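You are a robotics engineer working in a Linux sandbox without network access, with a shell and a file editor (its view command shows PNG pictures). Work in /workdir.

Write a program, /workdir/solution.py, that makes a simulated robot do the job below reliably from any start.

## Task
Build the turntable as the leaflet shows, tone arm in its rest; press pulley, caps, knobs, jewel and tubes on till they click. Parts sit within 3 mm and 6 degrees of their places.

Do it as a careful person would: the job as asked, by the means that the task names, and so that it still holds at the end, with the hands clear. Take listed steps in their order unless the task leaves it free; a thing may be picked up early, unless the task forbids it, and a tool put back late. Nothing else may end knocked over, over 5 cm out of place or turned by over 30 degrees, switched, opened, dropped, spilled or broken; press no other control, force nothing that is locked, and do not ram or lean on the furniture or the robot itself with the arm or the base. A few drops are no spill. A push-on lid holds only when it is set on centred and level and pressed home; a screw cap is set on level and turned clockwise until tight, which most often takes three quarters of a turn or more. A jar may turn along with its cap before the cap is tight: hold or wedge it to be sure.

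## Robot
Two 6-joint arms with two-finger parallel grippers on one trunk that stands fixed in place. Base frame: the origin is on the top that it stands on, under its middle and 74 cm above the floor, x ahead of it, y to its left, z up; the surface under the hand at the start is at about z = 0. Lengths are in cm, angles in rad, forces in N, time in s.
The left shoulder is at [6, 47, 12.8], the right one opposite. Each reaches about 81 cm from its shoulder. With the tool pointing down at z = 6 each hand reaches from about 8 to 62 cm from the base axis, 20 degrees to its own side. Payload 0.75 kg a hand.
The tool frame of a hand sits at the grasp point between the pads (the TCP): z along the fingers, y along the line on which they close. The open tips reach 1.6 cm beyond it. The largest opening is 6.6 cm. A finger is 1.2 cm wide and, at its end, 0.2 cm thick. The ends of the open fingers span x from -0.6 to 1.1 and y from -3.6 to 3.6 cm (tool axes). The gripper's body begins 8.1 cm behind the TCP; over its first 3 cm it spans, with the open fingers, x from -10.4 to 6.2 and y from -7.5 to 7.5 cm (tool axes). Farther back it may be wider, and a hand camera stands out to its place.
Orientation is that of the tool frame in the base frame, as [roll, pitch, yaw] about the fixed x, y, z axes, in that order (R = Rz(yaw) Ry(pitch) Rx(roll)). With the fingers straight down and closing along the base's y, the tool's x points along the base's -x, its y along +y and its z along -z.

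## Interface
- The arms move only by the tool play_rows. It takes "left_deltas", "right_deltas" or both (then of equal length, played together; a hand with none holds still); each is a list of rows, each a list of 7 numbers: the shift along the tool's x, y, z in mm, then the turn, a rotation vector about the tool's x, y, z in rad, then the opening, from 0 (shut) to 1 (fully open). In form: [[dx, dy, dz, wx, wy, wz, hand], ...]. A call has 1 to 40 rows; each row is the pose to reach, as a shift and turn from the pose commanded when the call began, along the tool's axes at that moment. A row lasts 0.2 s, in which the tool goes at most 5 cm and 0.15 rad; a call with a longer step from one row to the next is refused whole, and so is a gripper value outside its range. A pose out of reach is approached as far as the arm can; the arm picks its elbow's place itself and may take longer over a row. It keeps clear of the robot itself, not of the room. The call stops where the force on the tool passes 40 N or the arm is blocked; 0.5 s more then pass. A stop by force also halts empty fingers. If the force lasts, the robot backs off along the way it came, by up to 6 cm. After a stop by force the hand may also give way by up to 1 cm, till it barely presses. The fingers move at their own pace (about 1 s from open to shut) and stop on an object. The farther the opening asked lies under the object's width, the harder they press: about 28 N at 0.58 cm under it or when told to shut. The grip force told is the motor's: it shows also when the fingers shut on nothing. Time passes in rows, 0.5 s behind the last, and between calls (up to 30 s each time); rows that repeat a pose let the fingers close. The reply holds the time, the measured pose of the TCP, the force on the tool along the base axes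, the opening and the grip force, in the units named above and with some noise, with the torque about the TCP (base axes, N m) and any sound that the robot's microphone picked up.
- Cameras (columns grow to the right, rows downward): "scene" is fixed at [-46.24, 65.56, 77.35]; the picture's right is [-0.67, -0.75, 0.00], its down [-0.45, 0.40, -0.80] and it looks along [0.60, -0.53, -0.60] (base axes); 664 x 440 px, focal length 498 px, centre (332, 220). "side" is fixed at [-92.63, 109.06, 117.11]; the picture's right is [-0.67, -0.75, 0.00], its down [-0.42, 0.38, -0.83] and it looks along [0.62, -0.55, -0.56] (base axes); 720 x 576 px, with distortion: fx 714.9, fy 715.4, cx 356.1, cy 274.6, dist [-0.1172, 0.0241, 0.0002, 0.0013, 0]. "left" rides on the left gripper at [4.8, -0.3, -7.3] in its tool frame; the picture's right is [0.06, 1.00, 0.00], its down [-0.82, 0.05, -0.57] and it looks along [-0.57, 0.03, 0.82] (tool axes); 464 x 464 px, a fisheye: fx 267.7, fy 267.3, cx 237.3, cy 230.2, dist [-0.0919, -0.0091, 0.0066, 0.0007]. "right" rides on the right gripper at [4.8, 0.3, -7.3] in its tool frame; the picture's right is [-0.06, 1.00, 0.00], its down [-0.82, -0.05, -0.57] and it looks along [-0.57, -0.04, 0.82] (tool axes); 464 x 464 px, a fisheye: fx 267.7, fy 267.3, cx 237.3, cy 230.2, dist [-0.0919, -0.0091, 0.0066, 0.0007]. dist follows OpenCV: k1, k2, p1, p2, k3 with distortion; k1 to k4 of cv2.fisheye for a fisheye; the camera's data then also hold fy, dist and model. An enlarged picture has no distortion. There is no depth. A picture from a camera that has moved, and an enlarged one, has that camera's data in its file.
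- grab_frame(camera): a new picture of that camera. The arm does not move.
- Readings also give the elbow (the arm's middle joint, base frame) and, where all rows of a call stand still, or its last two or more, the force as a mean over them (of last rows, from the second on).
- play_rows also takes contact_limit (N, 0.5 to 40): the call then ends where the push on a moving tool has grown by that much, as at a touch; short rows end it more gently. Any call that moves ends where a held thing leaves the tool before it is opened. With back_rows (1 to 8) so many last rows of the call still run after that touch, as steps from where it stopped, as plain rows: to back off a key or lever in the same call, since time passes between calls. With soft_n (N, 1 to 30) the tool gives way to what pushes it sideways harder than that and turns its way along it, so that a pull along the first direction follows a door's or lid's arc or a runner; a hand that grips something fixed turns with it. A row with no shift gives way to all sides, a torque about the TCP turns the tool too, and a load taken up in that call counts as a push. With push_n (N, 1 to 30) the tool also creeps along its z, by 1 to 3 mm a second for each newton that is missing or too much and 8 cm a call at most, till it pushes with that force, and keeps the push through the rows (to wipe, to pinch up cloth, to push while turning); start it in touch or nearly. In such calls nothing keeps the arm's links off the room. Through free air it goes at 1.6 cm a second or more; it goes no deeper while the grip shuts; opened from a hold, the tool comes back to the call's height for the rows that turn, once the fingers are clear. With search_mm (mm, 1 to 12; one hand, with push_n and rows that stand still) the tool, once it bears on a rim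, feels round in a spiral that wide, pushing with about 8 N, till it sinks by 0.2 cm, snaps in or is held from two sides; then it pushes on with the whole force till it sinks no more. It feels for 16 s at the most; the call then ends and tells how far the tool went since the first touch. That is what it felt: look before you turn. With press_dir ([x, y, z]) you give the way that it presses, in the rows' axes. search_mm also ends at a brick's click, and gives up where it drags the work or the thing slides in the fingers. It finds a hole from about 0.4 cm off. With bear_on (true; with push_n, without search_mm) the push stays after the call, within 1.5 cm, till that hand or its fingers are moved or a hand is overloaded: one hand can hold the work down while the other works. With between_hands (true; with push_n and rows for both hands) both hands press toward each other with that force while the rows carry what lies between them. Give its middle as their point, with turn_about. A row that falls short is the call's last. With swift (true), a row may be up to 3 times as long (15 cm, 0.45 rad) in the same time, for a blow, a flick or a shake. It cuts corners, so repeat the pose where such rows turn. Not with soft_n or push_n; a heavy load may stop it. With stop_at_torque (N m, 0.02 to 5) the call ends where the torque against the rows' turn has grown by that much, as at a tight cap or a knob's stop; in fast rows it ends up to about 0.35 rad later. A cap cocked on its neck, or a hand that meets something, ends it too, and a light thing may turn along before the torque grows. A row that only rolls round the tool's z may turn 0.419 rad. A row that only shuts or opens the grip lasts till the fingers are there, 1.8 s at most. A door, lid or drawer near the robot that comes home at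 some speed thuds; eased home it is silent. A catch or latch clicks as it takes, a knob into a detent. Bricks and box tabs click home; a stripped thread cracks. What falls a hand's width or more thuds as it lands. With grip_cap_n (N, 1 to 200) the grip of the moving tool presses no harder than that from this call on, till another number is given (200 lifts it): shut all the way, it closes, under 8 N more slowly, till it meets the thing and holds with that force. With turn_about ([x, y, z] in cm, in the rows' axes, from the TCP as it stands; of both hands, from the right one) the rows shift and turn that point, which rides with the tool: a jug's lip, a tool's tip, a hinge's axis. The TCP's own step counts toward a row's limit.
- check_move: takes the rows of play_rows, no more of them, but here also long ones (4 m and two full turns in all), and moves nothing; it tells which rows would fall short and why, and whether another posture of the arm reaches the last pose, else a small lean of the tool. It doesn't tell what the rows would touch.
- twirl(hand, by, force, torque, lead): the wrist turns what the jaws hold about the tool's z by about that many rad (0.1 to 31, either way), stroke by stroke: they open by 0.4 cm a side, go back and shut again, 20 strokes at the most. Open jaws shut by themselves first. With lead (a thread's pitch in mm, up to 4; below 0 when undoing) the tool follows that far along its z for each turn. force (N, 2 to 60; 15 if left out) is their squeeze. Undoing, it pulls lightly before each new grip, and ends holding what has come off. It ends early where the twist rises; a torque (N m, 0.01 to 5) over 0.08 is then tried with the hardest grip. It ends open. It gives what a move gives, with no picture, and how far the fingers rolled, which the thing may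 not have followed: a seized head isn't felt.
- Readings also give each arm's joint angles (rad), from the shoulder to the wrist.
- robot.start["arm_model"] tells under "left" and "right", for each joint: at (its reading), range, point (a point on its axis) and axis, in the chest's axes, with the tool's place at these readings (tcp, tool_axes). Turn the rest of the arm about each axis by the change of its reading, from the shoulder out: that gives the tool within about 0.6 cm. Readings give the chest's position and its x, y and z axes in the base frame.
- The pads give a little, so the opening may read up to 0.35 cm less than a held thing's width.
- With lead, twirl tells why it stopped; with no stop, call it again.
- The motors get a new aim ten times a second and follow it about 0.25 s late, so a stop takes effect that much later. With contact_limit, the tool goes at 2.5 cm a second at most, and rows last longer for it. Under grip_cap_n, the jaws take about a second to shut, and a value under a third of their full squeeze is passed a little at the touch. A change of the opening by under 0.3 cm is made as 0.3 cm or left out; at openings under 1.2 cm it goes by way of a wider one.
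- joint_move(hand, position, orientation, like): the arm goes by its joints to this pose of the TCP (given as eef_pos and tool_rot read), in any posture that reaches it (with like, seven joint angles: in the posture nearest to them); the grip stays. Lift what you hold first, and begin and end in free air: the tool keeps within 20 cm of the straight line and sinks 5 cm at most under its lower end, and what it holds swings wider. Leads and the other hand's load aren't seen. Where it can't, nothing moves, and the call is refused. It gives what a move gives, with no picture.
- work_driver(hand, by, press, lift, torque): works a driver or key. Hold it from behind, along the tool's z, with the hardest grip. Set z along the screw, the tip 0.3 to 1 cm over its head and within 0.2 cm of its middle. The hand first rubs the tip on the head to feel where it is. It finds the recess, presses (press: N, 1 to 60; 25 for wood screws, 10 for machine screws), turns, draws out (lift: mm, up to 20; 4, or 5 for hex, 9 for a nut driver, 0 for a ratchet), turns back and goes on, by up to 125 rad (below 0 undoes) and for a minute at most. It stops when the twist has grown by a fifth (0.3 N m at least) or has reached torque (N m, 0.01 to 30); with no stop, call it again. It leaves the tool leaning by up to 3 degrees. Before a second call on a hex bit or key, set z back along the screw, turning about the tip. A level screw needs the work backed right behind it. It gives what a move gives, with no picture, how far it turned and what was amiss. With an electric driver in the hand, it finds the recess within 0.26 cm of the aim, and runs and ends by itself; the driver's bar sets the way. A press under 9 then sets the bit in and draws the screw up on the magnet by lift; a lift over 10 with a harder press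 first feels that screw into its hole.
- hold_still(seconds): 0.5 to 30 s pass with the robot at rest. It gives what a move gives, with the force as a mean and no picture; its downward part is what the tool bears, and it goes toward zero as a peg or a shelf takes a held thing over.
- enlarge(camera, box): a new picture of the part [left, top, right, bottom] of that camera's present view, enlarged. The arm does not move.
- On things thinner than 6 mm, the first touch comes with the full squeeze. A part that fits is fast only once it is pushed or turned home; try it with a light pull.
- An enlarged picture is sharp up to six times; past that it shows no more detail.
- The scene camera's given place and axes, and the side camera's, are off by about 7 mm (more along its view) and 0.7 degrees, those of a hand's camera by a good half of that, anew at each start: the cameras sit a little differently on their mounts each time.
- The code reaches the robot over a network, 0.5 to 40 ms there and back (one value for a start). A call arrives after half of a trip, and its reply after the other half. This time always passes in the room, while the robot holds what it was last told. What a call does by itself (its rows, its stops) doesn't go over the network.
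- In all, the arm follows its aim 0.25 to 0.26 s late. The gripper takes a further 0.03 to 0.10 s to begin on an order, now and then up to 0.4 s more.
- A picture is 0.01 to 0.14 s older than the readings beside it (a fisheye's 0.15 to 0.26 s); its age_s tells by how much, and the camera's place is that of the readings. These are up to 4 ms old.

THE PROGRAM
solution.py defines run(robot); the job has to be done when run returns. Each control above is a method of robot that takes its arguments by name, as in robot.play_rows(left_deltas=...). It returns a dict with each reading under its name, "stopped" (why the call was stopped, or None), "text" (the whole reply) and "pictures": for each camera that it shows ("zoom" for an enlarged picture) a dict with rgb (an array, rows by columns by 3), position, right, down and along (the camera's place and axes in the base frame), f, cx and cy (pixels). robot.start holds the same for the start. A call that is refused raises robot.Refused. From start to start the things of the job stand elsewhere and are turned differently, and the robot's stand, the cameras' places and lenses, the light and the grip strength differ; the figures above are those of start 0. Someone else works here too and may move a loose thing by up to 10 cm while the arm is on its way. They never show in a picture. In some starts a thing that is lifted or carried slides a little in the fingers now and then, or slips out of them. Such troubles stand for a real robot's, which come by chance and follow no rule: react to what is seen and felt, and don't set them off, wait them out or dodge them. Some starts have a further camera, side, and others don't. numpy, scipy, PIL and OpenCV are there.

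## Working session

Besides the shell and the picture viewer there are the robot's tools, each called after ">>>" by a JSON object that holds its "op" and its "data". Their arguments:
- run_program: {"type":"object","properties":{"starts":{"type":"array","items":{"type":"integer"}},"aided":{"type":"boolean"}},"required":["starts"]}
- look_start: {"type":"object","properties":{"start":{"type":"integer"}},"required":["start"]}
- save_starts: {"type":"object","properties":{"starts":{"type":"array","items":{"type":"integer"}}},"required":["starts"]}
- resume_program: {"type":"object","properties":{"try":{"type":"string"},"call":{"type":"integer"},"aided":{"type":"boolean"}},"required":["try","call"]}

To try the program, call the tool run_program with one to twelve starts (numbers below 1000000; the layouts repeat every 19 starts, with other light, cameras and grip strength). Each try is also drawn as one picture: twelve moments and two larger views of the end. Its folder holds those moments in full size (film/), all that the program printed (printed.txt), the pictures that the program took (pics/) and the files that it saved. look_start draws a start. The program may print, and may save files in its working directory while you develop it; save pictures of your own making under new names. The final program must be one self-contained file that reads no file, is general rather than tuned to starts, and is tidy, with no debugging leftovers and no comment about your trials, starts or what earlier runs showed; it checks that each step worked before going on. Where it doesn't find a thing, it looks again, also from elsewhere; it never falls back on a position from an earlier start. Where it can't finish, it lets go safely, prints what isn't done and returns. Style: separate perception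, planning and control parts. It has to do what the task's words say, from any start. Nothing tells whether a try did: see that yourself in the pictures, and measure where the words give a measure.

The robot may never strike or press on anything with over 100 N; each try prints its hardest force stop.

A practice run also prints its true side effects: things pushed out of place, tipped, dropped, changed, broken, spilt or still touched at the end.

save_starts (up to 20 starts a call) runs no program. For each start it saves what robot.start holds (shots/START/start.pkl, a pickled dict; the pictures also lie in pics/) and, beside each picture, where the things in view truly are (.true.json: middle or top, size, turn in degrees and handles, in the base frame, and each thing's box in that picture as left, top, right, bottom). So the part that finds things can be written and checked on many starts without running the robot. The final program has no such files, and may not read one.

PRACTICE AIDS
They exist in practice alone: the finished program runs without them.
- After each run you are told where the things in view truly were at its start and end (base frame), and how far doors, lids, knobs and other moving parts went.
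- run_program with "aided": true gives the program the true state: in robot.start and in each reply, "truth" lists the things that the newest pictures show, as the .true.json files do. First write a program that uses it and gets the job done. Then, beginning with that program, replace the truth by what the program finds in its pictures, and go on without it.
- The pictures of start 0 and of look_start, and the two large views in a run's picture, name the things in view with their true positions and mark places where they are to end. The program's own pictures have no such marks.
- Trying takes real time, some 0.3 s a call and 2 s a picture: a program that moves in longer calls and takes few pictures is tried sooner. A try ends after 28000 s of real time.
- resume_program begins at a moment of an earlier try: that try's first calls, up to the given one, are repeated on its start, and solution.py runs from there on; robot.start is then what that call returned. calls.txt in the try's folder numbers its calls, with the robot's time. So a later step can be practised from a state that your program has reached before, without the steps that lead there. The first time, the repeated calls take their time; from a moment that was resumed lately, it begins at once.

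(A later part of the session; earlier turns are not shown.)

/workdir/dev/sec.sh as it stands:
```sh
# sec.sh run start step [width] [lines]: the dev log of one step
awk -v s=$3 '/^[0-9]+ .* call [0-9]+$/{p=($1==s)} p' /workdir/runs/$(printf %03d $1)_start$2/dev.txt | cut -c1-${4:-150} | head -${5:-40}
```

```bash
cd /workdir && grep -l "pop" runs/*/dev.txt | tr '\n' ' '; echo; grep -h "^   ! " runs/0[34]*/dev.txt | grep -v short | awk '{print $NF}' | sort | uniq -c; grep -h -B2 -A3 "^   !.*pop" runs/0[34]*/dev.txt | cut -c1-220 | head -40; echo; bash dev/sec.sh 48 60 9 220 22 | grep -v "hint\|verdict"; echo; bash dev/sec.sh 48 72 19 120 200 | grep -v "verdict [124]" | uniq | head -70
```

```text
runs/035_start8/dev.txt runs/043_start54/dev.txt runs/048_start66/dev.txt 
     26 None
      3 pop
    195 thud
 held 0.4 [0.02, 0.03, -0.01] [0.0, -1.0, -0.0]
 down [-0.16, -0.23, 0.99] [0.11] [-0.18, 0.15]
   ! 134 press_home  pop
 press -1,-1,3 (-18,15,11)  -2,2,15 (-12,10,6)  -2,3,25 (-13,-3,-17) snap 0,-1,0 (-3,2,-14) pop CLICK
2 idler wheel call 137
 move  left 0 -12 up seat [17.04, 25.85, 0.47] cost 1.92 cpu 0
--
 held 0.64 [0.01, -0.01, 0.02] [0.0, 1.0, 0.0]
 down [0.0, 0.18, 1.29] [0.66, 0.28] [-0.04, -0.02]
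   ! 479 press_home  pop
 press 5,4,0 (-4,-2,28)  5,5,3 (-10,-3,14)  2,4,12 (-10,-5,-4) snap -3,-3,4 (-7,2,9) pop CLICK
7 knob call 482
 move  right 0 0 up seat [4.41, -17.75, 0.84] cost 1.02 cpu 0
--
 held 0.5 [-0.07, -0.01, -0.03] [0.0, 1.0, 0.0]
 down [-0.01, -0.0, 1.44] [0.37] [0.06, 0.02]
   ! 228 press_home  pop
 press 0,-2,4 (6,2,37)  2,-5,9 (-3,19,13)  6,-8,16 (-23,30,-16)  5,-8,26 (-26,31,-19) snap 0,0,0 (-22,29,-9) pop CLICK
2 idler wheel call 231
 move  left 0 0 up seat [15.31, 29.59, 0.39] cost 1.3 cpu 0

9 knob call 855
 move  left 0 -135 DOWN relay [9.11, -17.8, 0.82] cost 7.27 cpu 3
 hover 0.7 [8.77, -17.88, 1.01]
  DROP row 23 of 40 [3.0, 17.0, 11.0]
knob: the left hand does not hold the part; trying again
 search find_again ['idler cap', 'knob'] -> ['idler cap'] calls 10
 move  right 0 -135 DOWN relay [4.11, 15.02, 0.81] cost 7.32 cpu 8
 hover 0.59 [4.0, 14.99, 0.83]
 held 0.31 [-0.17, -0.01, 0.15] [0.0, -12.0, -0.0]
   ! 893 put_down stopped in row 7 (right hand): the force on the tool passed its limit at 42 N (the reading None
knob: the right arm was stopped; trying again
   jump right 894 [0.14, -0.29, -0.9, -0.15, 0.4, -0.42]
 held 0.34 [-0.02, -0.0, 0.0] [-0.0, 0.0, 0.0]
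 search find_again ['idler cap', 'knob'] -> ['idler cap'] calls 12
 move  right 0 -125 DOWN relay [4.33, 14.95, 0.8] cost 7.38 cpu 9
 hover 0.54 [4.16, 14.92, 0.89]

19 counterweight call 1018
 move  right 0 0 up seat [21.38, -41.17, 0.65] cost 1.09 cpu 0
 hover 0.54 [21.52, -41.24, 0.58]
  DROP row 13 of 22 [25.0, -13.0, 19.0]
counterweight: the right hand does not hold the part; trying again
  hint counterweight t0 [26.8, -21.8, 9.4] TRUE0 e0.71 c0.57 g0.27=0.55 call 1040
  hint counterweight t0 [26.8, -21.8, 9.4] TRUE0 e0.55 c0.57 g0.25=0.48 call 1042
  verdict 3 counterweight t0 [26.8, -21.8, 9.5] TRUE0 0.38 0.09 call 1053
  verdict 3 counterweight t0 [26.7, -21.9, 9.5] TRUE0 0.39 0.11 call 1053
  verdict 5 counterweight t0 [26.7, -21.9, 9.5] TRUE0 0.41 0.12 call 1060
 search search_tiles ['counterweight'] -> ['counterweight'] calls 46
  hint counterweight t90 [21.8, -19.4, 10.1]  e0.43 c0.55 g0.27=0.42 call 1115
  verdict 3 counterweight t90 [21.5, -19.1, 10.1]  0.35 0.08 call 1126
  hint counterweight t90 [49.2, -34.5, 1.3]  e0.15 c0.97 g1.00=0.38 call 1153
  verdict 3 counterweight t90 [51.1, -35.4, 1.2]  0.38 0.1 call 1165
  verdict 3 counterweight t90 [51.1, -35.4, 1.2]  0.38 0.02 call 1165
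  hint counterweight t90 [51.7, 6.4, 1.2]  e0.24 c0.90 g1.00=0.47 call 1177
  verdict 3 counterweight t90 [51.3, 6.8, 1.2]  0.45 0.2 call 1188
 search search_tiles ['counterweight'] -> [] calls 91
 search find_again ['counterweight'] -> [] calls 164
 move  left 0 -58 ly seat [50.41, 5.56, 1.25] cost 4.04 cpu 72
 hover 0.4 [50.89, 4.98, 1.25]
 hover 0.25 [50.39, 5.7, 1.25]
 move  left 0 -58 ly seat [50.89, 4.98, 1.25] cost 4.39 cpu 1
 hover 0.36 [49.86, 4.86, 1.24]
 hover 0.37 [50.88, 4.98, 1.25]
  hint counterweight t90 [49.8, -4.5, 1.3]  e0.23 c0.71 g0.98=0.44 call 1203
  verdict 3 counterweight t90 [50.0, -5.7, 1.3]  0.37 0.08 call 1216
  verdict 3 counterweight t72 [50.5, -6.0, 1.3]  0.58 0.22 call 1216
 search search_tiles ['counterweight'] -> [] calls 16
 search find_again ['counterweight'] -> [] calls 21
counterweight: it seems to lie out of reach; trying again
  hint counterweight t90 [50.0, -14.9, 1.3]  e0.16 c0.97 g0.98=0.39 call 1226
  hint counterweight t90 [49.6, -5.4, 1.3]  e0.18 c0.77 g0.97=0.39 call 1227
  verdict 3 counterweight t90 [50.8, -12.1, 1.2]  0.39 0.03 call 1240
  verdict 5 counterweight t90 [50.4, -16.2, 1.2]  0.39 0.06 call 1246
  verdict 3 counterweight t90 [50.2, -6.8, 1.2]  0.39 0.03 call 1257
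  verdict 3 counterweight t70 [50.4, -6.2, 1.5]  0.53 0.18 call 1257
 search search_tiles ['counterweight'] -> [] calls 35
 search find_again ['counterweight'] -> [] calls 41
counterweight: it seems to lie out of reach; trying again
  hint counterweight t90 [50.0, -14.8, 1.3]  e0.15 c0.97 g0.99=0.38 call 1267
  hint counterweight t90 [49.5, -5.4, 1.3]  e0.18 c0.76 g0.94=0.38 call 1268
  verdict 3 counterweight t90 [50.2, -6.8, 1.3]  0.39 0.03 call 1283
  verdict 3 counterweight t68 [50.4, -6.2, 1.5]  0.44 0.08 call 1283
  verdict 5 counterweight t68 [50.4, -6.2, 1.5]  0.4 0.06 call 1290
  hint counterweight t90 [35.7, -12.8, 10.1]  e0.41 c0.55 g0.21=0.39 call 1298
  verdict 3 counterweight t90 [36.5, -14.3, 10.1]  0.32 0.09 call 1308
  hint counterweight t90 [50.1, -24.5, 1.3]  e0.23 c0.90 g1.00=0.47 call 1311
 search search_tiles ['counterweight'] -> [] calls 55
 search find_again ['counterweight'] -> [] calls 61
 move  right 0 125 ly relay [51.05, -23.04, 1.25] cost 6.72 cpu 35
 hover 0.0 [52.48, -21.47, 1.25]
 hover 0.31 [51.04, -23.03, 1.25]
  hint counterweight t90 [50.1, -24.4, 1.3]  e0.24 c0.87 g1.00=0.47 call 1328
  hint counterweight t90 [50.2, -31.0, 1.2]  e0.26 c0.91 g1.00=0.50 call 1330
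  verdict 3 counterweight t90 [50.4, -32.8, 1.2]  0.31 0.05 call 1341
  verdict 3 counterweight t62 [51.0, -32.4, 1.4]  0.35 0.07 call 1341
  hint counterweight t90 [33.3, -28.0, 10.1]  e0.37 c0.86 g0.22=0.43 call 1353
  verdict 3 counterweight t90 [33.1, -28.5, 10.0]  0.41 0.14 call 1363
  verdict 5 counterweight t90 [34.1, -28.0, 10.1]  0.41 0.14 call 1369
 search search_tiles ['counterweight'] -> ['counterweight'] calls 48
  hint counterweight t90 [39.1, -24.3, 5.9]  e0.31 c0.50 g0.41=0.38 call 1397
  hint counterweight t90 [50.3, -27.8, 1.2]  e0.20 c0.96 g1.00=0.44 call 1400
  verdict 3 counterweight t90 [51.0, -28.9, 1.3]  0.37 0.09 call 1412
  verdict 5 counterweight t90 [51.0, -28.9, 1.3]  0.38 0.14 call 1418
  DEFEAT dev call cap
Not done: counterweight
```

```bash
cd /workdir; wc -l src/*; cat dev/build.sh; cat dev/ed.py; cat dev/hooks.py
```

```text
    14 src/00_head.py
   282 src/10_geometry.py
   274 src/15_kit.py
    75 src/18_arm.py
    28 src/20_hand.py
   165 src/22_room.py
   192 src/30_picture.py
    90 src/35_calibration.py
   200 src/38_view.py
   301 src/39_parts.py
   222 src/50_routes.py
   309 src/55_moves.py
   164 src/60_control.py
    93 src/65_rig.py
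   219 src/70_scout.py
   271 src/80_fitter.py
    16 src/90_run.py
  2915 total
#!/bin/bash
# build.sh [extra files...] : concatenates src (and extras) into solution.py
cd /workdir; cat src/*.py "$@" > solution.py; python3 -c "import ast;ast.parse(open('solution.py').read())"
def sub(path, a, b):
    path='/workdir/'+path; s=open(path).read(); assert s.count(a)==1,(path,a[:60],s.count(a)); open(path,'w').write(s.replace(a,b))
def between(path, a, b, new):
    "replace from the start of a up to (not including) b; b None = end of file"
    path='/workdir/'+path; s=open(path).read(); assert s.count(a)==1,(path,a[:60],s.count(a)); i=s.index(a); j=len(s) if b is None else s.index(b,i); open(path,'w').write(s[:i]+new+s[j:])


# ---- development hooks (never in the final program)
import pickle, time, traceback, base64, zlib
LOG=[]; CALLS=[]; DEV={}; RESUME=None
OUT=[]
import faulthandler; FAULT=open('fault.txt','w'); faulthandler.enable(FAULT)
def print(*a,**k): OUT.append(' '.join(map(str,a)))
def say(*a): print(*[np.round(x,2).tolist() if isinstance(x,(np.ndarray,float,np.floating)) else x for x in a])
def pack(c):
    c=dict(c); c['png']=cv2.imencode('.png',np.asarray(c.pop('rgb'))[...,::-1])[1]; return c
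def hook(owner,name):
    def deco(f):
        old=owner[name] if isinstance(owner,dict) else getattr(owner,name)
        new=lambda *a,**k: f(old,*a,**k)
        owner.__setitem__(name,new) if isinstance(owner,dict) else setattr(owner,name,new)
    return deco
@hook(Picture,'__init__')
def _(old,self,data): old(self,data); self.data=data
def vdump(view):
    if not hasattr(view,'dump'): view.dump=dict(h=view.side,q=view.read,op=view.opening,c=pack(view.picture.data),nominal=view.model.nominal_camera)
    return dict(view=view.dump,errors=view.model.errors.copy())
def wdump(w): return dict(plinth=w.plinth,stand=w.stand.corners,table=w.table,loose=[(p.kind.name,p.pose.copy()) for p in w.loose],filled=[STEPS.index(s) for s in w.filled])
def log(what,view=None,**k): LOG.append(dict(what=what,n=len(CALLS),step=DEV.get('step'),world=wdump(DEV['rig'].world),**(vdump(view) if view else {}),**k))
class Counting:
    def __init__(self,robot): self._r=robot
    def __getattr__(self,name):
        f=getattr(self._r,name)
        if name in('start','Refused') or not callable(f): return f
        def g(**k):
            c=dict(name=name,step=DEV.get('step'),phase=DEV.get('phase')); CALLS.append(c); r=f(**k)
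            if name in('play_rows','joint_move'):
                c.update({x:r.get(x) for x in('time_s','stopped','heard')})
                if r['stopped'] or r.get('heard') not in(None,'snap'): say('   !',len(CALLS),c['phase'],(r['stopped'] or '')[:90],r.get('heard'))
                if 'short' in r['text']: say('   ! short',len(CALLS),c['phase'],r['text'][max(0,r['text'].index('short')-80):][:200].replace('\n',' | '))
            if name=='check_move': c['text']=r['text']
            if r.get('truth'): c['truth']=r['truth']
            faulthandler.dump_traceback_later(900,file=FAULT)
            return r
        return g
@hook(Arm,'jump')
def _(old,self,q):
    if self.aim is not None: say('   jump',self.side,len(CALLS),np.degrees(self.aim-self.read))
    old(self,q)
@hook(Rig,'__init__')
def _(old,self,robot,world): DEV['rig']=self; old(self,robot,world)
@hook(Arm,'note')
def _(old,self,r):
    old(self,r); s=self.side
    if CALLS: CALLS[-1].update(side=s,aim=None if self.aim is None else self.aim.copy(),read=self.read,op=self.opening,F=r[s+'_contact_force'],T=r[s+'_wrist_torque'],grip=r[s+'_grip_force'])
@hook(Rig,'look')
def _(old,self,side):
    v=old(self,side); a=self.arms[side]; log('look',v,phase=DEV.get('phase'),load=a.load and (a.load.kind.name,a.load.pose.copy())); return v
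@hook(Rig,'zoom')
def _(old,self,view,point,radius):
    p=old(self,view,point,radius); log('zoom',view,zoom=pack(p.data),point=point,radius=radius); return p
def phased(cls,name):
    @hook(cls,name)
    def _(old,*a,**k):
        was=DEV.get('phase'); DEV['phase']=name
        try: return old(*a,**k)
        finally: DEV['phase']=was
for n in('pick','put_down','insert','poke','slide_down','press_home','check_fitted','empty_hand','let_go'): phased(Fitter,n)
for n in('search','calibrate','search_tiles'): phased(Scout,n)
def snapshot(f):
    r=f.rig; return dict(world=wdump(r.world),working=r.working,arms={s:dict(nominal=a.model.nominal_camera,errors=a.model.errors.copy(),aim=a.aim.copy(),jaws=a.jaws,trim=a.trim.copy(),known=a.aim_known) for s,a in r.arms.items()})
@hook(Fitter,'fit')
def _(old,self,seat):
    i=DEV['step']=STEPS.index(seat)
    if self.world.is_done(seat) or i<DEV.get('from',0): return
    if i>=DEV.get('until',99): raise Defeat('dev stop')
    log('step',state=snapshot(self)); say(i,seat.kind.name,'call',len(CALLS)); return old(self,seat)
@hook(Fitter,'choose')
def _(old,self,*a):
    t=time.process_time(); m=old(self,*a); say(' move',m.part.kind.name if m.part.kind is not STEPS[DEV['step']].kind else '',m.grip.side,m.grip.hold.spin,m.grip.tilt,'up' if m.part.pose[2,2]>.7 else 'DOWN' if m.part.pose[2,2]<-.7 else 'ly','seat' if m.seat else 'relay',m.part.centre,'cost',m.cost,'cpu',round(time.process_time()-t)); log('move',kind=m.part.kind.name,pose=m.part.pose.copy(),pick=m.pick,place=m.place); return m
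@hook(Closeup,'refine')
def _(old,self,part):
    s=old(self,part)
    if DEV.get('phase')=='pick': say(' hover',s.score,s.part.centre)
    return s
@hook(globals(),'sight_held')
def _(old,view,load):
    g,f=old(view,load); d=difference(g,load.pose); say(' held',f.support,d[:3],np.degrees(d[3:]).round(0)); return g,f
@hook(globals(),'fit_edges')
def _(old,*a,**k): f=old(*a,**k); DEV.setdefault('fits',[]).append(f.support); del DEV['fits'][:-9]; return f
@hook(globals(),'showing_through')
def _(old,*a): DEV['thru']=r=old(*a); return r
@hook(globals(),'sight_fitted')
def _(old,view,pic,world,seat):
    d=old(view,pic,world,seat); n=len(np.arange(0.0, seat.mouth - seat.height + 0.4, 0.8)); say(' after',max(DEV['fits'][-n:]),DEV['thru'],*(('NONE',) if d is None else (d[:3],np.degrees(d[3:]).round(0)))); return d
@hook(Fitter,'slide_down')
def _(old,self,arm,way,*a):
    k=len(CALLS); off=lambda q: way.foot(tool_pose(arm.side,arm.model.true_joints(q)))-way.home[:3,3]
    try: return old(self,arm,way,*a)
    finally: say(' down',off(CALLS[k-1]['read']),[round(float(off(c['read'])[2]),2) for c in CALLS[k:] if 'read' in c],off(arm.read)[:2]); DEV['way']=way
@hook(Fitter,'press_home')
def _(old,self,arm,tool,point,pushes):
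    k=len(CALLS); off=lambda q: apply(tool_pose(arm.side,arm.model.true_joints(q)),point)-apply(tool,point)
    try: return old(self,arm,tool,point,pushes)
    finally: say(' press',*[' '.join([','.join(str(int(x)) for x in c['F']),'('+','.join(str(int(round(100*x))) for x in off(c['read']))+')',c['heard'] or '']) for c in CALLS[k-1:] if 'read' in c],'CLICK' if self.rig.clicked else '')
@hook(Planner,'best_poke')
def _(old,self):
    r=old(self); say(' poke',r and r[0]); return r
for nm in('survey','find_again','search_tiles'):
  @hook(Scout,nm)
  def _(old,self,*a,nm=nm,**k):
    n=len(CALLS); m=[x.name for x in self.world.missing()]; r=old(self,*a,**k); say(' search',nm,m if len(m)<5 else len(m),'->',[x.name for x in self.world.missing()],'calls',len(CALLS)-n); return r
def truly(p):
    T=[t for c in CALLS[-14:] for t in c.get('truth',[]) if p.kind.name in t['name'] and math.dist(t['centre'],p.centre)<1.5]
    return f"TRUE{T[-1]['tilt']}" if T else ''
def told(p): return f'{p.kind.name} t{np.degrees(np.arccos(p.pose[2,2].clip(-1,1))):.0f} {p.centre.round(1).tolist()} {truly(p)}'
@hook(Scout,'believe')
def _(old,self,S,fallen):
    n=len(self.hints); r=old(self,S,fallen)
    if len(self.hints)>n: s=self.hints[-1]; say('  hint',told(s.part),f'e{s.edges:.2f} c{s.colours:.2f} g{s.ground:.2f}={s.score:.2f}','call',len(CALLS))
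    return r
@hook(Inquiry,'verdict')
def _(old,self):
    r=old(self); say('  verdict',len(self.closeups),r[0] and told(r[0]),r[1],r[2],'call',len(CALLS)); return r
@hook(Arm,'play')
def _(old,self,aims):
    try: old(self,aims)
    finally: CALLS[-1]['aim2']=self.aim.copy()
@hook(globals(),'run')
def _(old,robot):
    try:
        if RESUME:
            S=pickle.loads(zlib.decompress(base64.b64decode(RESUME))); KN={k.name:k for k in KINDS}; CALLS.extend(dict(name='old',step=None) for _ in range(S['n']))
            def begin(rig):
                W,d=rig.world,S['world']; W.plinth=d['plinth']; W.stand=Block(d['stand']); W.table=d['table']; W.loose=[Part(KN[n],p) for n,p in d['loose']]; W.filled=[STEPS[i] for i in d['filled']]; W.clicked=[s for s in W.filled if STEPS.index(s) not in S.get('unclicked',())]; rig.working=S['working']
                for s,a in rig.arms.items():
                    d=S['arms'][s]; a.model.nominal_camera=d['nominal']; a.model.set(d['errors']); a.aim,a.jaws,a.trim,a.aim_known=d['aim'],d['jaws'],d['trim'],d['known']
            robot.start.setdefault('pictures',{})
            for s in SIDES: robot.start['pictures'].setdefault(s,dict(position=[0,0,0],right=[1,0,0],down=[0,1,0],along=[0,0,1]))
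            Rig.begin=begin; Scout.survey=lambda self: self.last_view.update({s:self.rig.look(s) for s in SIDES})
        old(Counting(robot))
    except Exception: print(traceback.format_exc()[-900:])
    log('end'); pickle.dump(LOG,open('log.pkl','wb')); pickle.dump(CALLS,open('calls.pkl','wb'))
    open('dev.txt','w').write('\n'.join(OUT)+'\n'); import sys; sys.stdout.write(OUT[-1][:150])
```

```bash
cd /workdir; cat src/60_control.py src/65_rig.py
```

```text
# =============================================================================
# Control: driving one arm
# =============================================================================

# How far (degrees) a joint's aim must lead it to move it forward or backward, and the same per N m of load.
LEAD_FORWARD = np.radians([[0.28, 0.08, -0.15, 0.14, 0.2, 0.37], [0.0, -0.055, 0.0, -0.9, -1.0, 0.0]])
LEAD_BACKWARD = np.radians([[-0.28, -0.31, -1.13, -0.14, -0.08, -0.37], [0.0, -0.18, 0.0, -0.9, -1.0, 0.0]])
JOINT_TOLERANCE = np.radians([0.05, 0.05, 0.07, 0.1, 0.1, 0.25])
TRIM_LIMIT = np.radians([0.4, 0.7, 0.7, 1.2, 0.8, 1.0])


class Trouble(Exception):
    """Something did not go as planned, and is worth another attempt."""


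class Defeat(Exception):
    """The job cannot go on."""


def bridged(side, start, end):
    """Joint angles from `start` (left out) to `end` in steps that a row can make."""
    step = difference(tool_pose(side, end), tool_pose(side, start))
    if np.linalg.norm(step[:3]) < 4.7 and np.linalg.norm(step[3:]) < 0.14:
        return [end]
    return bridged(side, start, (start + end) / 2) + bridged(side, (start + end) / 2, end)


def unwound(rows):
    """The rows with turns that grow on past half a turn, rather than flip over there."""
    for before, row in zip(rows, rows[1:]):
        turn = np.array(row[3:6])
        row[3:6] = min(turn, turn - 2 * math.pi * unit(turn), key=lambda way: math.dist(way, before[3:6])).tolist()
    return rows


class Arm:
    """Drives an arm by its joints, making up for their friction and sag. Poses given and returned are true ones."""

    def __init__(self, robot, side, model):
        self.robot, self.side, self.model = robot, side, model
        self.aim = None
        self.aim_known = False
        self.jaws = 1.0
        self.load = None         # the part that the fingers should hold, with its pose in the tool's frame
        self.load_width = 0.0
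        self.clicked = False
        self.trim = np.zeros((2, 6))
        self.note(robot.start)

    def note(self, reply):
        self.read = joints_for(self.side, read_pose(reply, self.side))
        self.opening = reply[f"{self.side}_opening"]
        self.force = np.linalg.norm(reply[f"{self.side}_contact_force"])
        self.clicked |= any(sound in reply["text"].partition("heard:")[2] for sound in ("snap", "click"))

    @property
    def joints(self):
        return self.model.true_joints(self.read)

    @property
    def pose(self):
        return tool_pose(self.side, self.joints)

    @property
    def holds(self):
        return self.load is not None and abs(self.opening + 0.1 - self.load_width) < 0.35

    def lead(self, q, forward):
        load = gravity_load(self.side, q)
        return np.where(forward, LEAD_FORWARD[0] + LEAD_FORWARD[1] * load + self.trim[0],
                        LEAD_BACKWARD[0] + LEAD_BACKWARD[1] * load + self.trim[1])

    def send(self, control, **arguments):
        try:
            reply = control(**arguments)
        except self.robot.Refused as refusal:
            raise Trouble(f"the {self.side} arm refused a move ({refusal})") from refusal
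        self.note(reply)
        return reply

    def jump(self, q):
        """Goes to these joint readings in the robot's own way, which also makes the arm's aim known."""
        T = tool_pose(self.side, q)
        flip = -1.0 if self.side == "left" else 1.0
        like = [flip * q[0], q[1], 0.0, q[2], flip * q[3], q[4], flip * q[5]]
        self.send(self.robot.joint_move, hand=self.side, position=T[:3, 3].tolist(), like=np.array(like).tolist(),
                  orientation=Rotation.from_matrix(T[:3, :3]).as_euler("xyz").tolist())
        self.aim, self.aim_known = q.copy(), True

    def rows_to(self, aims, jaws):
        back = inverse(tool_pose(self.side, self.aim))
        steps = [back @ tool_pose(self.side, aim) for aim in aims]
        return [(10 * step[:3, 3]).tolist() + rotvec(step[:3, :3]).tolist() + [jaws] for step in steps]

    def play(self, aims):
        aims = [q for a, b in zip([self.aim, *aims], aims) for q in bridged(self.side, a, b)]
        for first in range(0, len(aims), 40):
            batch = aims[first:first + 40]
            reply = self.send(self.robot.play_rows, **{f"{self.side}_deltas": self.rows_to(batch, self.jaws)})
            self.aim = batch[-1]
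            stopped = reply["stopped"] or "as far as the arm can" in reply["text"]
            if stopped:
                self.aim, self.aim_known = self.read.copy(), False
            if self.load and not self.holds:
                raise Trouble(f"the {self.side} hand does not hold the part")
            if stopped:
                raise Trouble(f"the {self.side} arm was stopped")

    def follow(self, path, rest=1, free=True):
        """Runs through true joint angles, a row each. In `free` air, what the joints miss trims their leads."""
        at, aim, aims = self.read, self.aim, []
        way = np.zeros(6, int)
        for q in map(self.model.read_joints, path):
            moves, forward = np.abs(q - at) > JOINT_TOLERANCE, q > at
            aim, at = np.where(moves, q + self.lead(q, forward), aim), np.where(moves, q, at)
            way = np.where(moves, np.where(forward, 1, -1), way)
            aims.append(aim)
        self.play(aims + [aim] * rest)
        if free and self.aim_known and self.read[2] > 0.75:
            miss = np.clip(at - self.read, -TRIM_LIMIT, TRIM_LIMIT)
            self.trim = np.clip(self.trim + 0.45 * miss * [way > 0, way < 0], -TRIM_LIMIT, TRIM_LIMIT)

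    def reach(self, *poses, speed=2.0, **options):
        """Takes the tool through these poses in straight lines."""
        poses = [self.pose, *poses]
        path = [self.joints] + [q for a, b in zip(poses, poses[1:]) for q in straight(self.side, a, b)]
        self.follow(paced(self.side, path, speed), **options)

    def settle(self, goal, aside, along):
        """Corrects the tool till it is near enough to the goal, sideways and in height."""
        for _ in range(4):
            miss = difference(goal, self.pose)
            if np.linalg.norm(miss[:2]) < aside and abs(miss[2]) < along and abs(miss[5]) < 0.012:
                break
            self.follow([joints_for(self.side, goal)])

    def press(self, tool, point, force, wiggle=0.0):
        """Pushes straight down at a point, with the tool drawn towards a pose. A side force may circle meanwhile."""
        q = self.model.read_joints(joints_for(self.side, tool))
        sinking = joints_for(self.side, shifted(tool, -0.5 * UP)) > joints_for(self.side, tool)
        pushes = [-force * UP]
        if wiggle:
            pushes += [rot_z(k * math.pi / 3) @ [wiggle, 0.0, -force] for k in range(7)] + pushes
        aims = [q + self.lead(q, sinking) + wind_up(self.side, self.joints, push, point) for push in pushes]
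        self.play(self.ramp(aims[0]) + aims)

    def relax(self):
        """Takes the load off the joints, leaving the tool where it is."""
        self.play(self.ramp(self.read + (self.lead(self.read, True) + self.lead(self.read, False)) / 2))

    def ramp(self, aim):
        return list(np.linspace(self.aim, aim, 2 + int(np.abs(aim - self.aim).max() / 0.03))[1:])

    def set_jaws(self, opening):
        self.jaws, self.load = opening / FULL_OPENING, None
        self.play([self.aim])

    def grasp(self, load, width):
        """Shuts the fingers and checks that they have met something of this width."""
        self.set_jaws(0.0)
        self.load, self.load_width = load, width
        self.play([self.aim])


class Rig:
    """Both arms with their cameras. One arm works at a time, while the other is parked."""

    def __init__(self, robot, world):
        self.robot, self.world = robot, world
        start = robot.start
        self.models = {side: ArmModel(side, inverse(read_pose(start, side)) @ camera_pose(start["pictures"][side]))
                       for side in SIDES}
        self.arms = {side: Arm(robot, side, self.models[side]) for side in SIDES}
        self.working = None
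        self.answers = {}      # what the robot has said about reaching poses

    def begin(self):
        for side in sorted(SIDES, key=lambda side: -abs(self.arms[side].pose[1, 3])):
            self.arms[side].jump(parking(side))

    def listen(self):
        for arm in self.arms.values():
            arm.clicked = False

    @property
    def clicked(self):
        """Whether there has been a click since the robot began to listen."""
        return any(arm.clicked for arm in self.arms.values())

    def obstacles(self, side, without=None):
        return Obstacles(side, self.world, without)

    def scenery(self, side, without=None):
        """The known solids that may stand in the way of this arm's camera."""
        return self.world.furniture() + BASE_PLATES + self.world.things(without) + other_arm(side)

    def use(self, side):
        """Parks any other arm that has been working, and returns this one."""
        if self.working not in (None, side):
            self.travel(self.working, parking(self.working))
        self.working = side
        return self.arms.get(side)

    def in_reach(self, side, tool, opening):
        """Whether the robot lets the tool go there; near its own body it is asked."""
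        arm, q, hull = self.arms[side], joints_for(side, tool), bare_hull(opening)
        if not within_limits(arm.model.read_joints(q), 0.04):
            return False
        if (q[2] < 2.72 and base_margin(side, apply(tool, hull.guarded)) > 2.5
                and nearest(MAST, apply(tool, hull.points), 2.0) >= 2.0):
            return True
        key = side, *np.round(q, 3), opening
        if key not in self.answers:
            self.use(None)
            descent = rising(side, tool, 16.0)[::-1]
            path = [*np.linspace(arm.joints, descent[0], 16)[1:], *descent[1:]]
            rows = unwound(arm.rows_to([arm.model.read_joints(q) for q in path], opening / FULL_OPENING))
            try:
                answer = self.robot.check_move(**{f"{side}_deltas": rows})["text"]
                self.answers[key] = "reaches the last pose" not in answer
            except self.robot.Refused:
                return base_margin(side, apply(tool, hull.guarded)) > 0.5
        return self.answers[key]

    def travel(self, side, goal):
        arm = self.use(side)
        if not arm.aim_known:
            arm.reach(raised(side, arm.pose, max(arm.pose[2, 3] + 3.0, 16.0)))
            arm.jump(arm.read)
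        hull = Hull(max(arm.opening, arm.jaws * FULL_OPENING), arm.load.solids if arm.load else ())
        path = route(self.obstacles(side), arm.joints, goal, hull)
        if path is None:
            raise Trouble(f"no clear way for the {side} arm")
        arm.follow(paced(side, path), rest=2)
        miss = np.linalg.norm(difference(arm.pose, tool_pose(side, goal))[:3])
        if miss > 4.0:
            arm.jump(arm.read)
            raise Trouble(f"the {side} arm has not come where it was sent")
        if miss > 0.8:
            arm.jump(arm.aim)
            arm.follow([goal], rest=2)

    def look(self, side):
        arm = self.arms[side]
        picture = Picture(self.robot.grab_frame(camera=side)["pictures"][side])
        return View(arm.model, arm.read, arm.opening, picture)

    def zoom(self, view, point, radius):
        """An enlarged picture of a ball about a point of the base frame. The arm must not have moved since the view."""
        local = apply(inverse(view.camera), point)
        size = view.picture.size[0]
        half = np.clip(1.1 * radius * view.picture.scale(local), size / 12, size / 2)
        middle = np.clip(view.picture.project(local), half, size - half)
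        box = np.round([*(middle - half), *(middle + half)]).astype(int).tolist()
        return Picture(self.robot.enlarge(camera=view.side, box=box)["pictures"]["zoom"])
```

```bash
cd /workdir; cat src/80_fitter.py src/90_run.py src/00_head.py
```

```text
# =============================================================================
# Control: taking the parts and fitting them
# =============================================================================

OUTLINED = 0.15          # the least that a part's edges bear it out, whatever it mirrors
HOME = 0.25              # a part that is nearer than this to its home is down
PUSHES = (6.0, 12.0, 17.0, 22.0, 26.0, 29.0, 32.0, 35.0, 38.0, 41.0)     # N; a push fit is tried with each in turn
FIRM = 32.0              # N, as measured; more than any push fit takes
AIM_OFFSETS = [(0, 0, 0)] * 3 + [(0.12, 0, 0), (-0.12, 0, 0), (0, 0.12, 0), (0, -0.12, 0)]


class Fitter:
    """Brings the parts to their seats one at a time, and checks each step."""

    def __init__(self, rig, scout):
        self.rig, self.scout, self.world = rig, scout, rig.world
        self.move = None            # the move under way
        self.in_doubt = None        # a part that may no longer be where it was last known to be
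        self.firm_presses = 0       # with which the part now due has been tried in vain
        self.poke_shift = {}        # by arm: where to press that part, from its middle

    def fit(self, seat):
        failures = collections.Counter()
        self.firm_presses, self.poke_shift = 0, {side: np.zeros(3) for side in SIDES}
        for _ in range(24):
            try:
                self.empty_hand()
                if seat in self.world.filled:
                    self.poke(seat, failures)
                else:
                    self.carry_out(self.choose(seat, failures))
                if self.world.is_done(seat) or self.firm_presses >= 8:
                    return
            except Trouble as trouble:
                print(f"{seat.kind.name}: {trouble}; trying again")
                failures[self.move and self.move.grip] += 1
        raise Defeat(f"the {seat.kind.name} could not be fitted")

    def choose(self, seat, failures):
        """The next move towards filling a seat. Missing parts are looked for first."""
        if self.in_doubt is not None:
            if self.in_doubt.confirmed:
                self.world.missed.append(self.in_doubt)
            self.scout.find_again(self.in_doubt.kind, self.in_doubt.centre)
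            self.in_doubt = None
        if not any(part.kind is seat.kind for part in self.world.loose):
            self.scout.find_again(seat.kind, self.world.plinth[:3, 3])
        if move := next_move(self.world, seat, self.rig.in_reach, failures):
            return move
        self.in_doubt = next((part for part in self.world.loose if part.kind is seat.kind), None)
        if self.in_doubt is None:
            raise Defeat(f"the {seat.kind.name} is not to be found")
        if failures[None] > 2:
            raise Defeat(f"the {seat.kind.name} cannot be reached")
        self.world.loose.remove(self.in_doubt)
        raise Trouble("it seems to lie out of reach")

    def carry_out(self, move):
        self.move = move
        sighted = self.look_ahead(move) if move.seat and move.part.kind is PLATTER else None
        if self.pick(move):
            self.insert(move, sighted) if move.seat else self.put_down(move, move.place)
        self.move = None

    def look_ahead(self, move):
        """Sights the plinth with the empty hand from over the seat, for a part that will hide it from the camera."""
        self.rig.travel(move.grip.side, joints_for(move.grip.side, move.hover))
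        return self.sight_plinth_at(self.rig.look(move.grip.side), move.seat)

    def empty_hand(self):
        """Leaves the hand empty and in free air, if a move has been broken off."""
        if self.move is None:
            return
        arm = self.rig.arms[self.move.grip.side]
        if arm.holds:
            self.put_down(self.move, self.move.pick)
            self.in_doubt = self.world.loose.pop()
            self.in_doubt.confirmed = self.move.part.confirmed
        else:
            if arm.load and self.in_doubt is None:
                self.in_doubt = Part(arm.load.kind, arm.pose @ arm.load.pose)
            arm.set_jaws(self.move.grip.opening)
            arm.reach(raised(arm.side, arm.pose, arm.pose[2, 3] + 4.0), free=False)
        self.move = None

    def pick(self, move):
        """Looks at the part from just above, and takes it if it lies as was planned for."""
        part, side, kind = move.part, move.grip.side, move.part.kind
        arm = self.rig.use(side)
        arm.jaws = move.grip.opening / FULL_OPENING
        rise = apply(part.pose, kind.points)[:, 2].max() - apply(move.pick, PINCH)[2] + 2.2
        self.rig.travel(side, joints_for(side, raised(side, move.pick, move.pick[2, 3] + rise)))
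        view = self.rig.look(side)
        sighting = Closeup(view, view.picture, self.scout.in_view(view, part)).confirm(part, 1.5)
        self.world.loose.remove(part)
        self.in_doubt = part
        if sighting.score < RECOGNISED and not (part.confirmed and sighting.edges > OUTLINED):
            return False
        held = inverse(move.pick) @ part.pose
        goal = sighting.part.pose @ inverse(held)
        gap = self.rig.obstacles(side).gap(joints_for(side, goal), bare_hull(arm.opening))
        if np.linalg.norm(sighting.part.centre - part.centre) > 1.0 or gap < 0.1:
            self.world.loose.append(sighting.part)
            self.in_doubt = None
            return False
        move.pick = goal
        arm.reach(*[raised(side, goal, goal[2, 3] + height) for height in (rise - 1.0, 1.0, 0.0)], speed=1.5)
        arm.settle(goal, 0.12, 0.1)
        if arm.pose[2, 3] > goal[2, 3] + 0.4:
            raise Trouble("the fingers came down on something")
        actual = inverse(arm.pose) @ sighting.part.pose
        arm.grasp(Part(kind, shifted(actual, (held - actual)[:3, 3] * [0, 1, 0])), move.grip.hold.width)
        self.in_doubt = None
        return True

    def look_at_load(self, arm):
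        """Learns how the part sits in the fingers. Returns the view."""
        view = self.rig.look(arm.side)
        held, fit = sight_held(view, arm.load)
        if fit.support > 0.25:
            arm.load.pose = held
        return view

    def put_down(self, move, tool):
        """Sets the held part down where it would rest with the tool at this pose."""
        arm, kind = self.rig.arms[move.grip.side], move.part.kind
        level = Part(kind, tool @ inverse(move.grip.tool(kind))).level
        self.rig.travel(arm.side, joints_for(arm.side, shifted(tool, 1.5 * UP)))
        self.look_at_load(arm)
        part = Part(kind, settled(kind, tool @ arm.load.pose))
        part.pose = resting(kind, part.pose[:3, :3], np.array([*part.centre[:2], level]))
        way = Approach(part.pose, arm.load, arm.pose)
        arm.reach(way.tool(0.5), speed=0.8)
        for depth in (0.0, 0.15):
            if way.height(arm.pose) > 0.03:
                arm.reach(way.tool(-depth), speed=0.4, free=False)
        self.world.loose.append(Part(kind, settled(kind, way.home)))
        self.let_go(arm)

    def let_go(self, arm):
        """Opens the fingers and draws them up clear of the part."""
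        top = apply(arm.pose @ arm.load.pose, arm.load.kind.points)[:, 2].max()
        arm.set_jaws(min(arm.load_width + 0.8, FULL_OPENING))
        arm.reach(raised(arm.side, arm.pose, arm.pose[2, 3] + top - apply(arm.pose, PINCH)[2] + 2.5), free=False)

    def insert(self, move, sighted):
        """Sets the held part on its seat. The plinth is looked at from there, unless it has been `sighted` before.
        A part that stops just short of its home again and again is taken to be down."""
        arm, seat, depth, hover = self.rig.arms[move.grip.side], move.seat, move.seat.depth, move.hover
        self.rig.travel(arm.side, joints_for(arm.side, hover))
        self.rig.listen()
        self.firm_presses = 0
        for attempt, offset in enumerate(AIM_OFFSETS):
            view = self.look_at_load(arm)
            plinth = self.sight_plinth_at(view, seat) if sighted is None else sighted
            way = Approach(shifted(plinth @ seat.pose, offset), arm.load, arm.pose)
            arm.reach(way.tool(depth + 0.4), speed=0.8)
            arm.settle(way.tool(depth + 0.4), 0.06, 0.2)
            if self.slide_down(arm, way, depth, HOME + (0.2 if seat.clicks else min(0.06 * attempt, 0.18))):
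                break
            arm.relax()
            arm.reach(raised(arm.side, arm.pose, hover[2, 3]), hover, speed=1.0, free=False)
        else:
            raise Trouble("it does not go onto its seat")
        pushes = PUSHES[1:5] if seat.kind is TUBE else PUSHES[:3] if seat.clicks else (4.0,)
        self.press_home(arm, way.tool(0.0), way.held[:3, 3], pushes)
        self.world.filled.append(seat)
        self.let_go(arm)
        self.check_fitted(seat, self.rig.look(arm.side))

    def sight_plinth_at(self, view, seat):
        """The plinth's pose as it shows about a seat."""
        arm = self.rig.arms[view.side]
        screens = [view.hand, (arm.load.solids if arm.load else [], inverse(arm.model.camera))]
        plinth, fit = sight_seat(view, self.world.turntable(), self.world.plinth, seat, screens)
        if fit.support < 0.3 or np.linalg.norm((plinth @ seat.pose - self.world.plinth @ seat.pose)[:2, 3]) > 1.3:
            arm.reach(raised(arm.side, arm.pose, 22.0))
            self.scout.find_plinth()
            raise Trouble("the plinth did not show where it was expected")
        return plinth

    def slide_down(self, arm, way, depth, near):
        """Lowers the part step by step, and jiggles it if it sticks once it has begun to enter.
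        Returns whether it came `near` its home."""
        stuck = 0
        while (height := way.height(arm.pose)) > near:
            entered, on_chamfer = height < depth - 0.35, height < depth - 0.15
            if stuck > (3 if entered else 2 if on_chamfer else 1):
                return False
            if stuck:
                arm.press(way.tool(height - 0.1), way.foot(arm.pose), 2.0 + 2.0 * stuck, wiggle=1.5 * on_chamfer)
            else:
                step = min(height, 1.2 if entered else height - depth + 0.55)
                arm.reach(way.tool(height - step), speed=0.8 if entered else 0.25, free=False)
            if np.linalg.norm((way.foot(arm.pose) - way.home[:3, 3])[:2]) > 0.6:
                return False
            gained = height - way.height(arm.pose)
            stuck = 0 if gained > (0.25 if stuck else max(step - 0.25, 0.1)) else stuck + 1
        return True

    def press_home(self, arm, tool, point, pushes):
        """Pushes down at a point of the tool's frame, harder and harder till there is a click, the tool sinks
        past where it should end, or the push is firm. Returns whether it came to a firm push, and the point's drift."""
        try:
            for push in pushes:
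                sunk = tool[2, 3] - arm.pose[2, 3]
                if self.rig.clicked or sunk > 0.6 or (push > 20.0 and arm.force > FIRM):
                    break
                arm.press(shifted(tool, -sunk * UP), apply(arm.pose, point), push)
        except Trouble:
            if arm.aim_known:
                raise
            return True, np.zeros(3)
        firm, drift = arm.force > FIRM, (apply(arm.pose, point) - apply(tool, point)) * [1, 1, 0]
        arm.relax()
        return firm, drift

    def poke(self, seat, failures):
        """Presses a fitted part home with the shut fingertips. As a push off its middle cocks it, the next one
        is aimed against the way in which this one drifts."""
        part = Part(seat.kind, self.world.plinth @ seat.pose)
        choice = Planner(self.world, part, self.rig.in_reach, failures).best_poke()
        if choice is None:
            raise Defeat(f"the {seat.kind.name} cannot be pressed on")
        poke, poised = choice
        failures[poke] += 1
        arm = self.rig.use(poke.side)
        arm.jaws = 0.0
        self.rig.travel(arm.side, joints_for(arm.side, raised(arm.side, poised, poised[2, 3] + 1.0)))
        plinth = self.sight_plinth_at(self.rig.look(arm.side), seat)
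        poised = shifted(plinth @ inverse(self.world.plinth) @ poised, self.poke_shift[arm.side])
        arm.reach(poised, speed=0.6)
        arm.settle(poised, 0.06, 0.15)
        touching = shifted(poised, -poke.POISE * UP)
        arm.reach(touching, speed=0.3, free=False)
        firm, drift = self.press_home(arm, touching, np.array([TIP_X, 0.0, TIP_Z]), PUSHES)
        self.poke_shift[arm.side] = np.clip(self.poke_shift[arm.side] - 0.1 * unit(drift), -0.25, 0.25)
        arm.reach(raised(arm.side, arm.pose, poised[2, 3] + 2.0), speed=1.0, free=False)
        self.check_fitted(seat)
        self.firm_presses += firm

    def check_fitted(self, seat, view=None):
        """Makes sure that a part is home: by its click, or else by sight, in case of doubt from several sides.
        If it is not, it counts as loose again."""
        if seat.clicks and self.rig.clicked:
            self.world.clicked.append(seat)
            return
        home, found = Part(seat.kind, self.world.plinth @ seat.pose), None
        looks = itertools.chain([(view, view.picture)] if view else [], itertools.islice(self.scout.close_looks(home), 3))
        for view, picture in looks:
            step = sight_fitted(view, picture, self.world, seat)
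            if step is not None and step[2] < 0.55 and np.linalg.norm(step[3:]) < min(0.1, 0.6 / seat.kind.extent):
                return
            found = found if step is None else step
        self.world.vacate(seat)
        if found is None:
            self.in_doubt = home
        else:
            self.world.loose.append(Part(seat.kind, nudged(home.pose, found)))
        raise Trouble("it is not in its place")

    def stand_down(self):
        """Sets down whatever is still held, and parks the working arm."""
        for _ in range(3):
            try:
                self.empty_hand()
                return self.rig.use(None)
            except Trouble as trouble:
                print(f"While clearing the hands: {trouble}")


def run(robot):
    world = World()
    rig = Rig(robot, world)
    scout = Scout(rig)
    fitter = Fitter(rig, scout)
    try:
        rig.begin()
        scout.survey()
        for seat in STEPS:
            fitter.fit(seat)
    except (Trouble, Defeat) as trouble:
        print(f"Stopped: {trouble}.")
    fitter.stand_down()
    undone = [seat.kind.name + " (on, but not heard to click)" * (seat in world.filled)
              for seat in STEPS if not world.is_done(seat)]
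    print("Not done: " + ", ".join(undone) if undone else "The turntable is built.")
import bisect
import collections
import copy
import functools
import itertools
import math
from dataclasses import dataclass, field

import cv2
import numpy as np
from scipy.optimize import least_squares, linear_sum_assignment
from scipy.spatial import ConvexHull
from scipy.spatial.transform import Rotation
```

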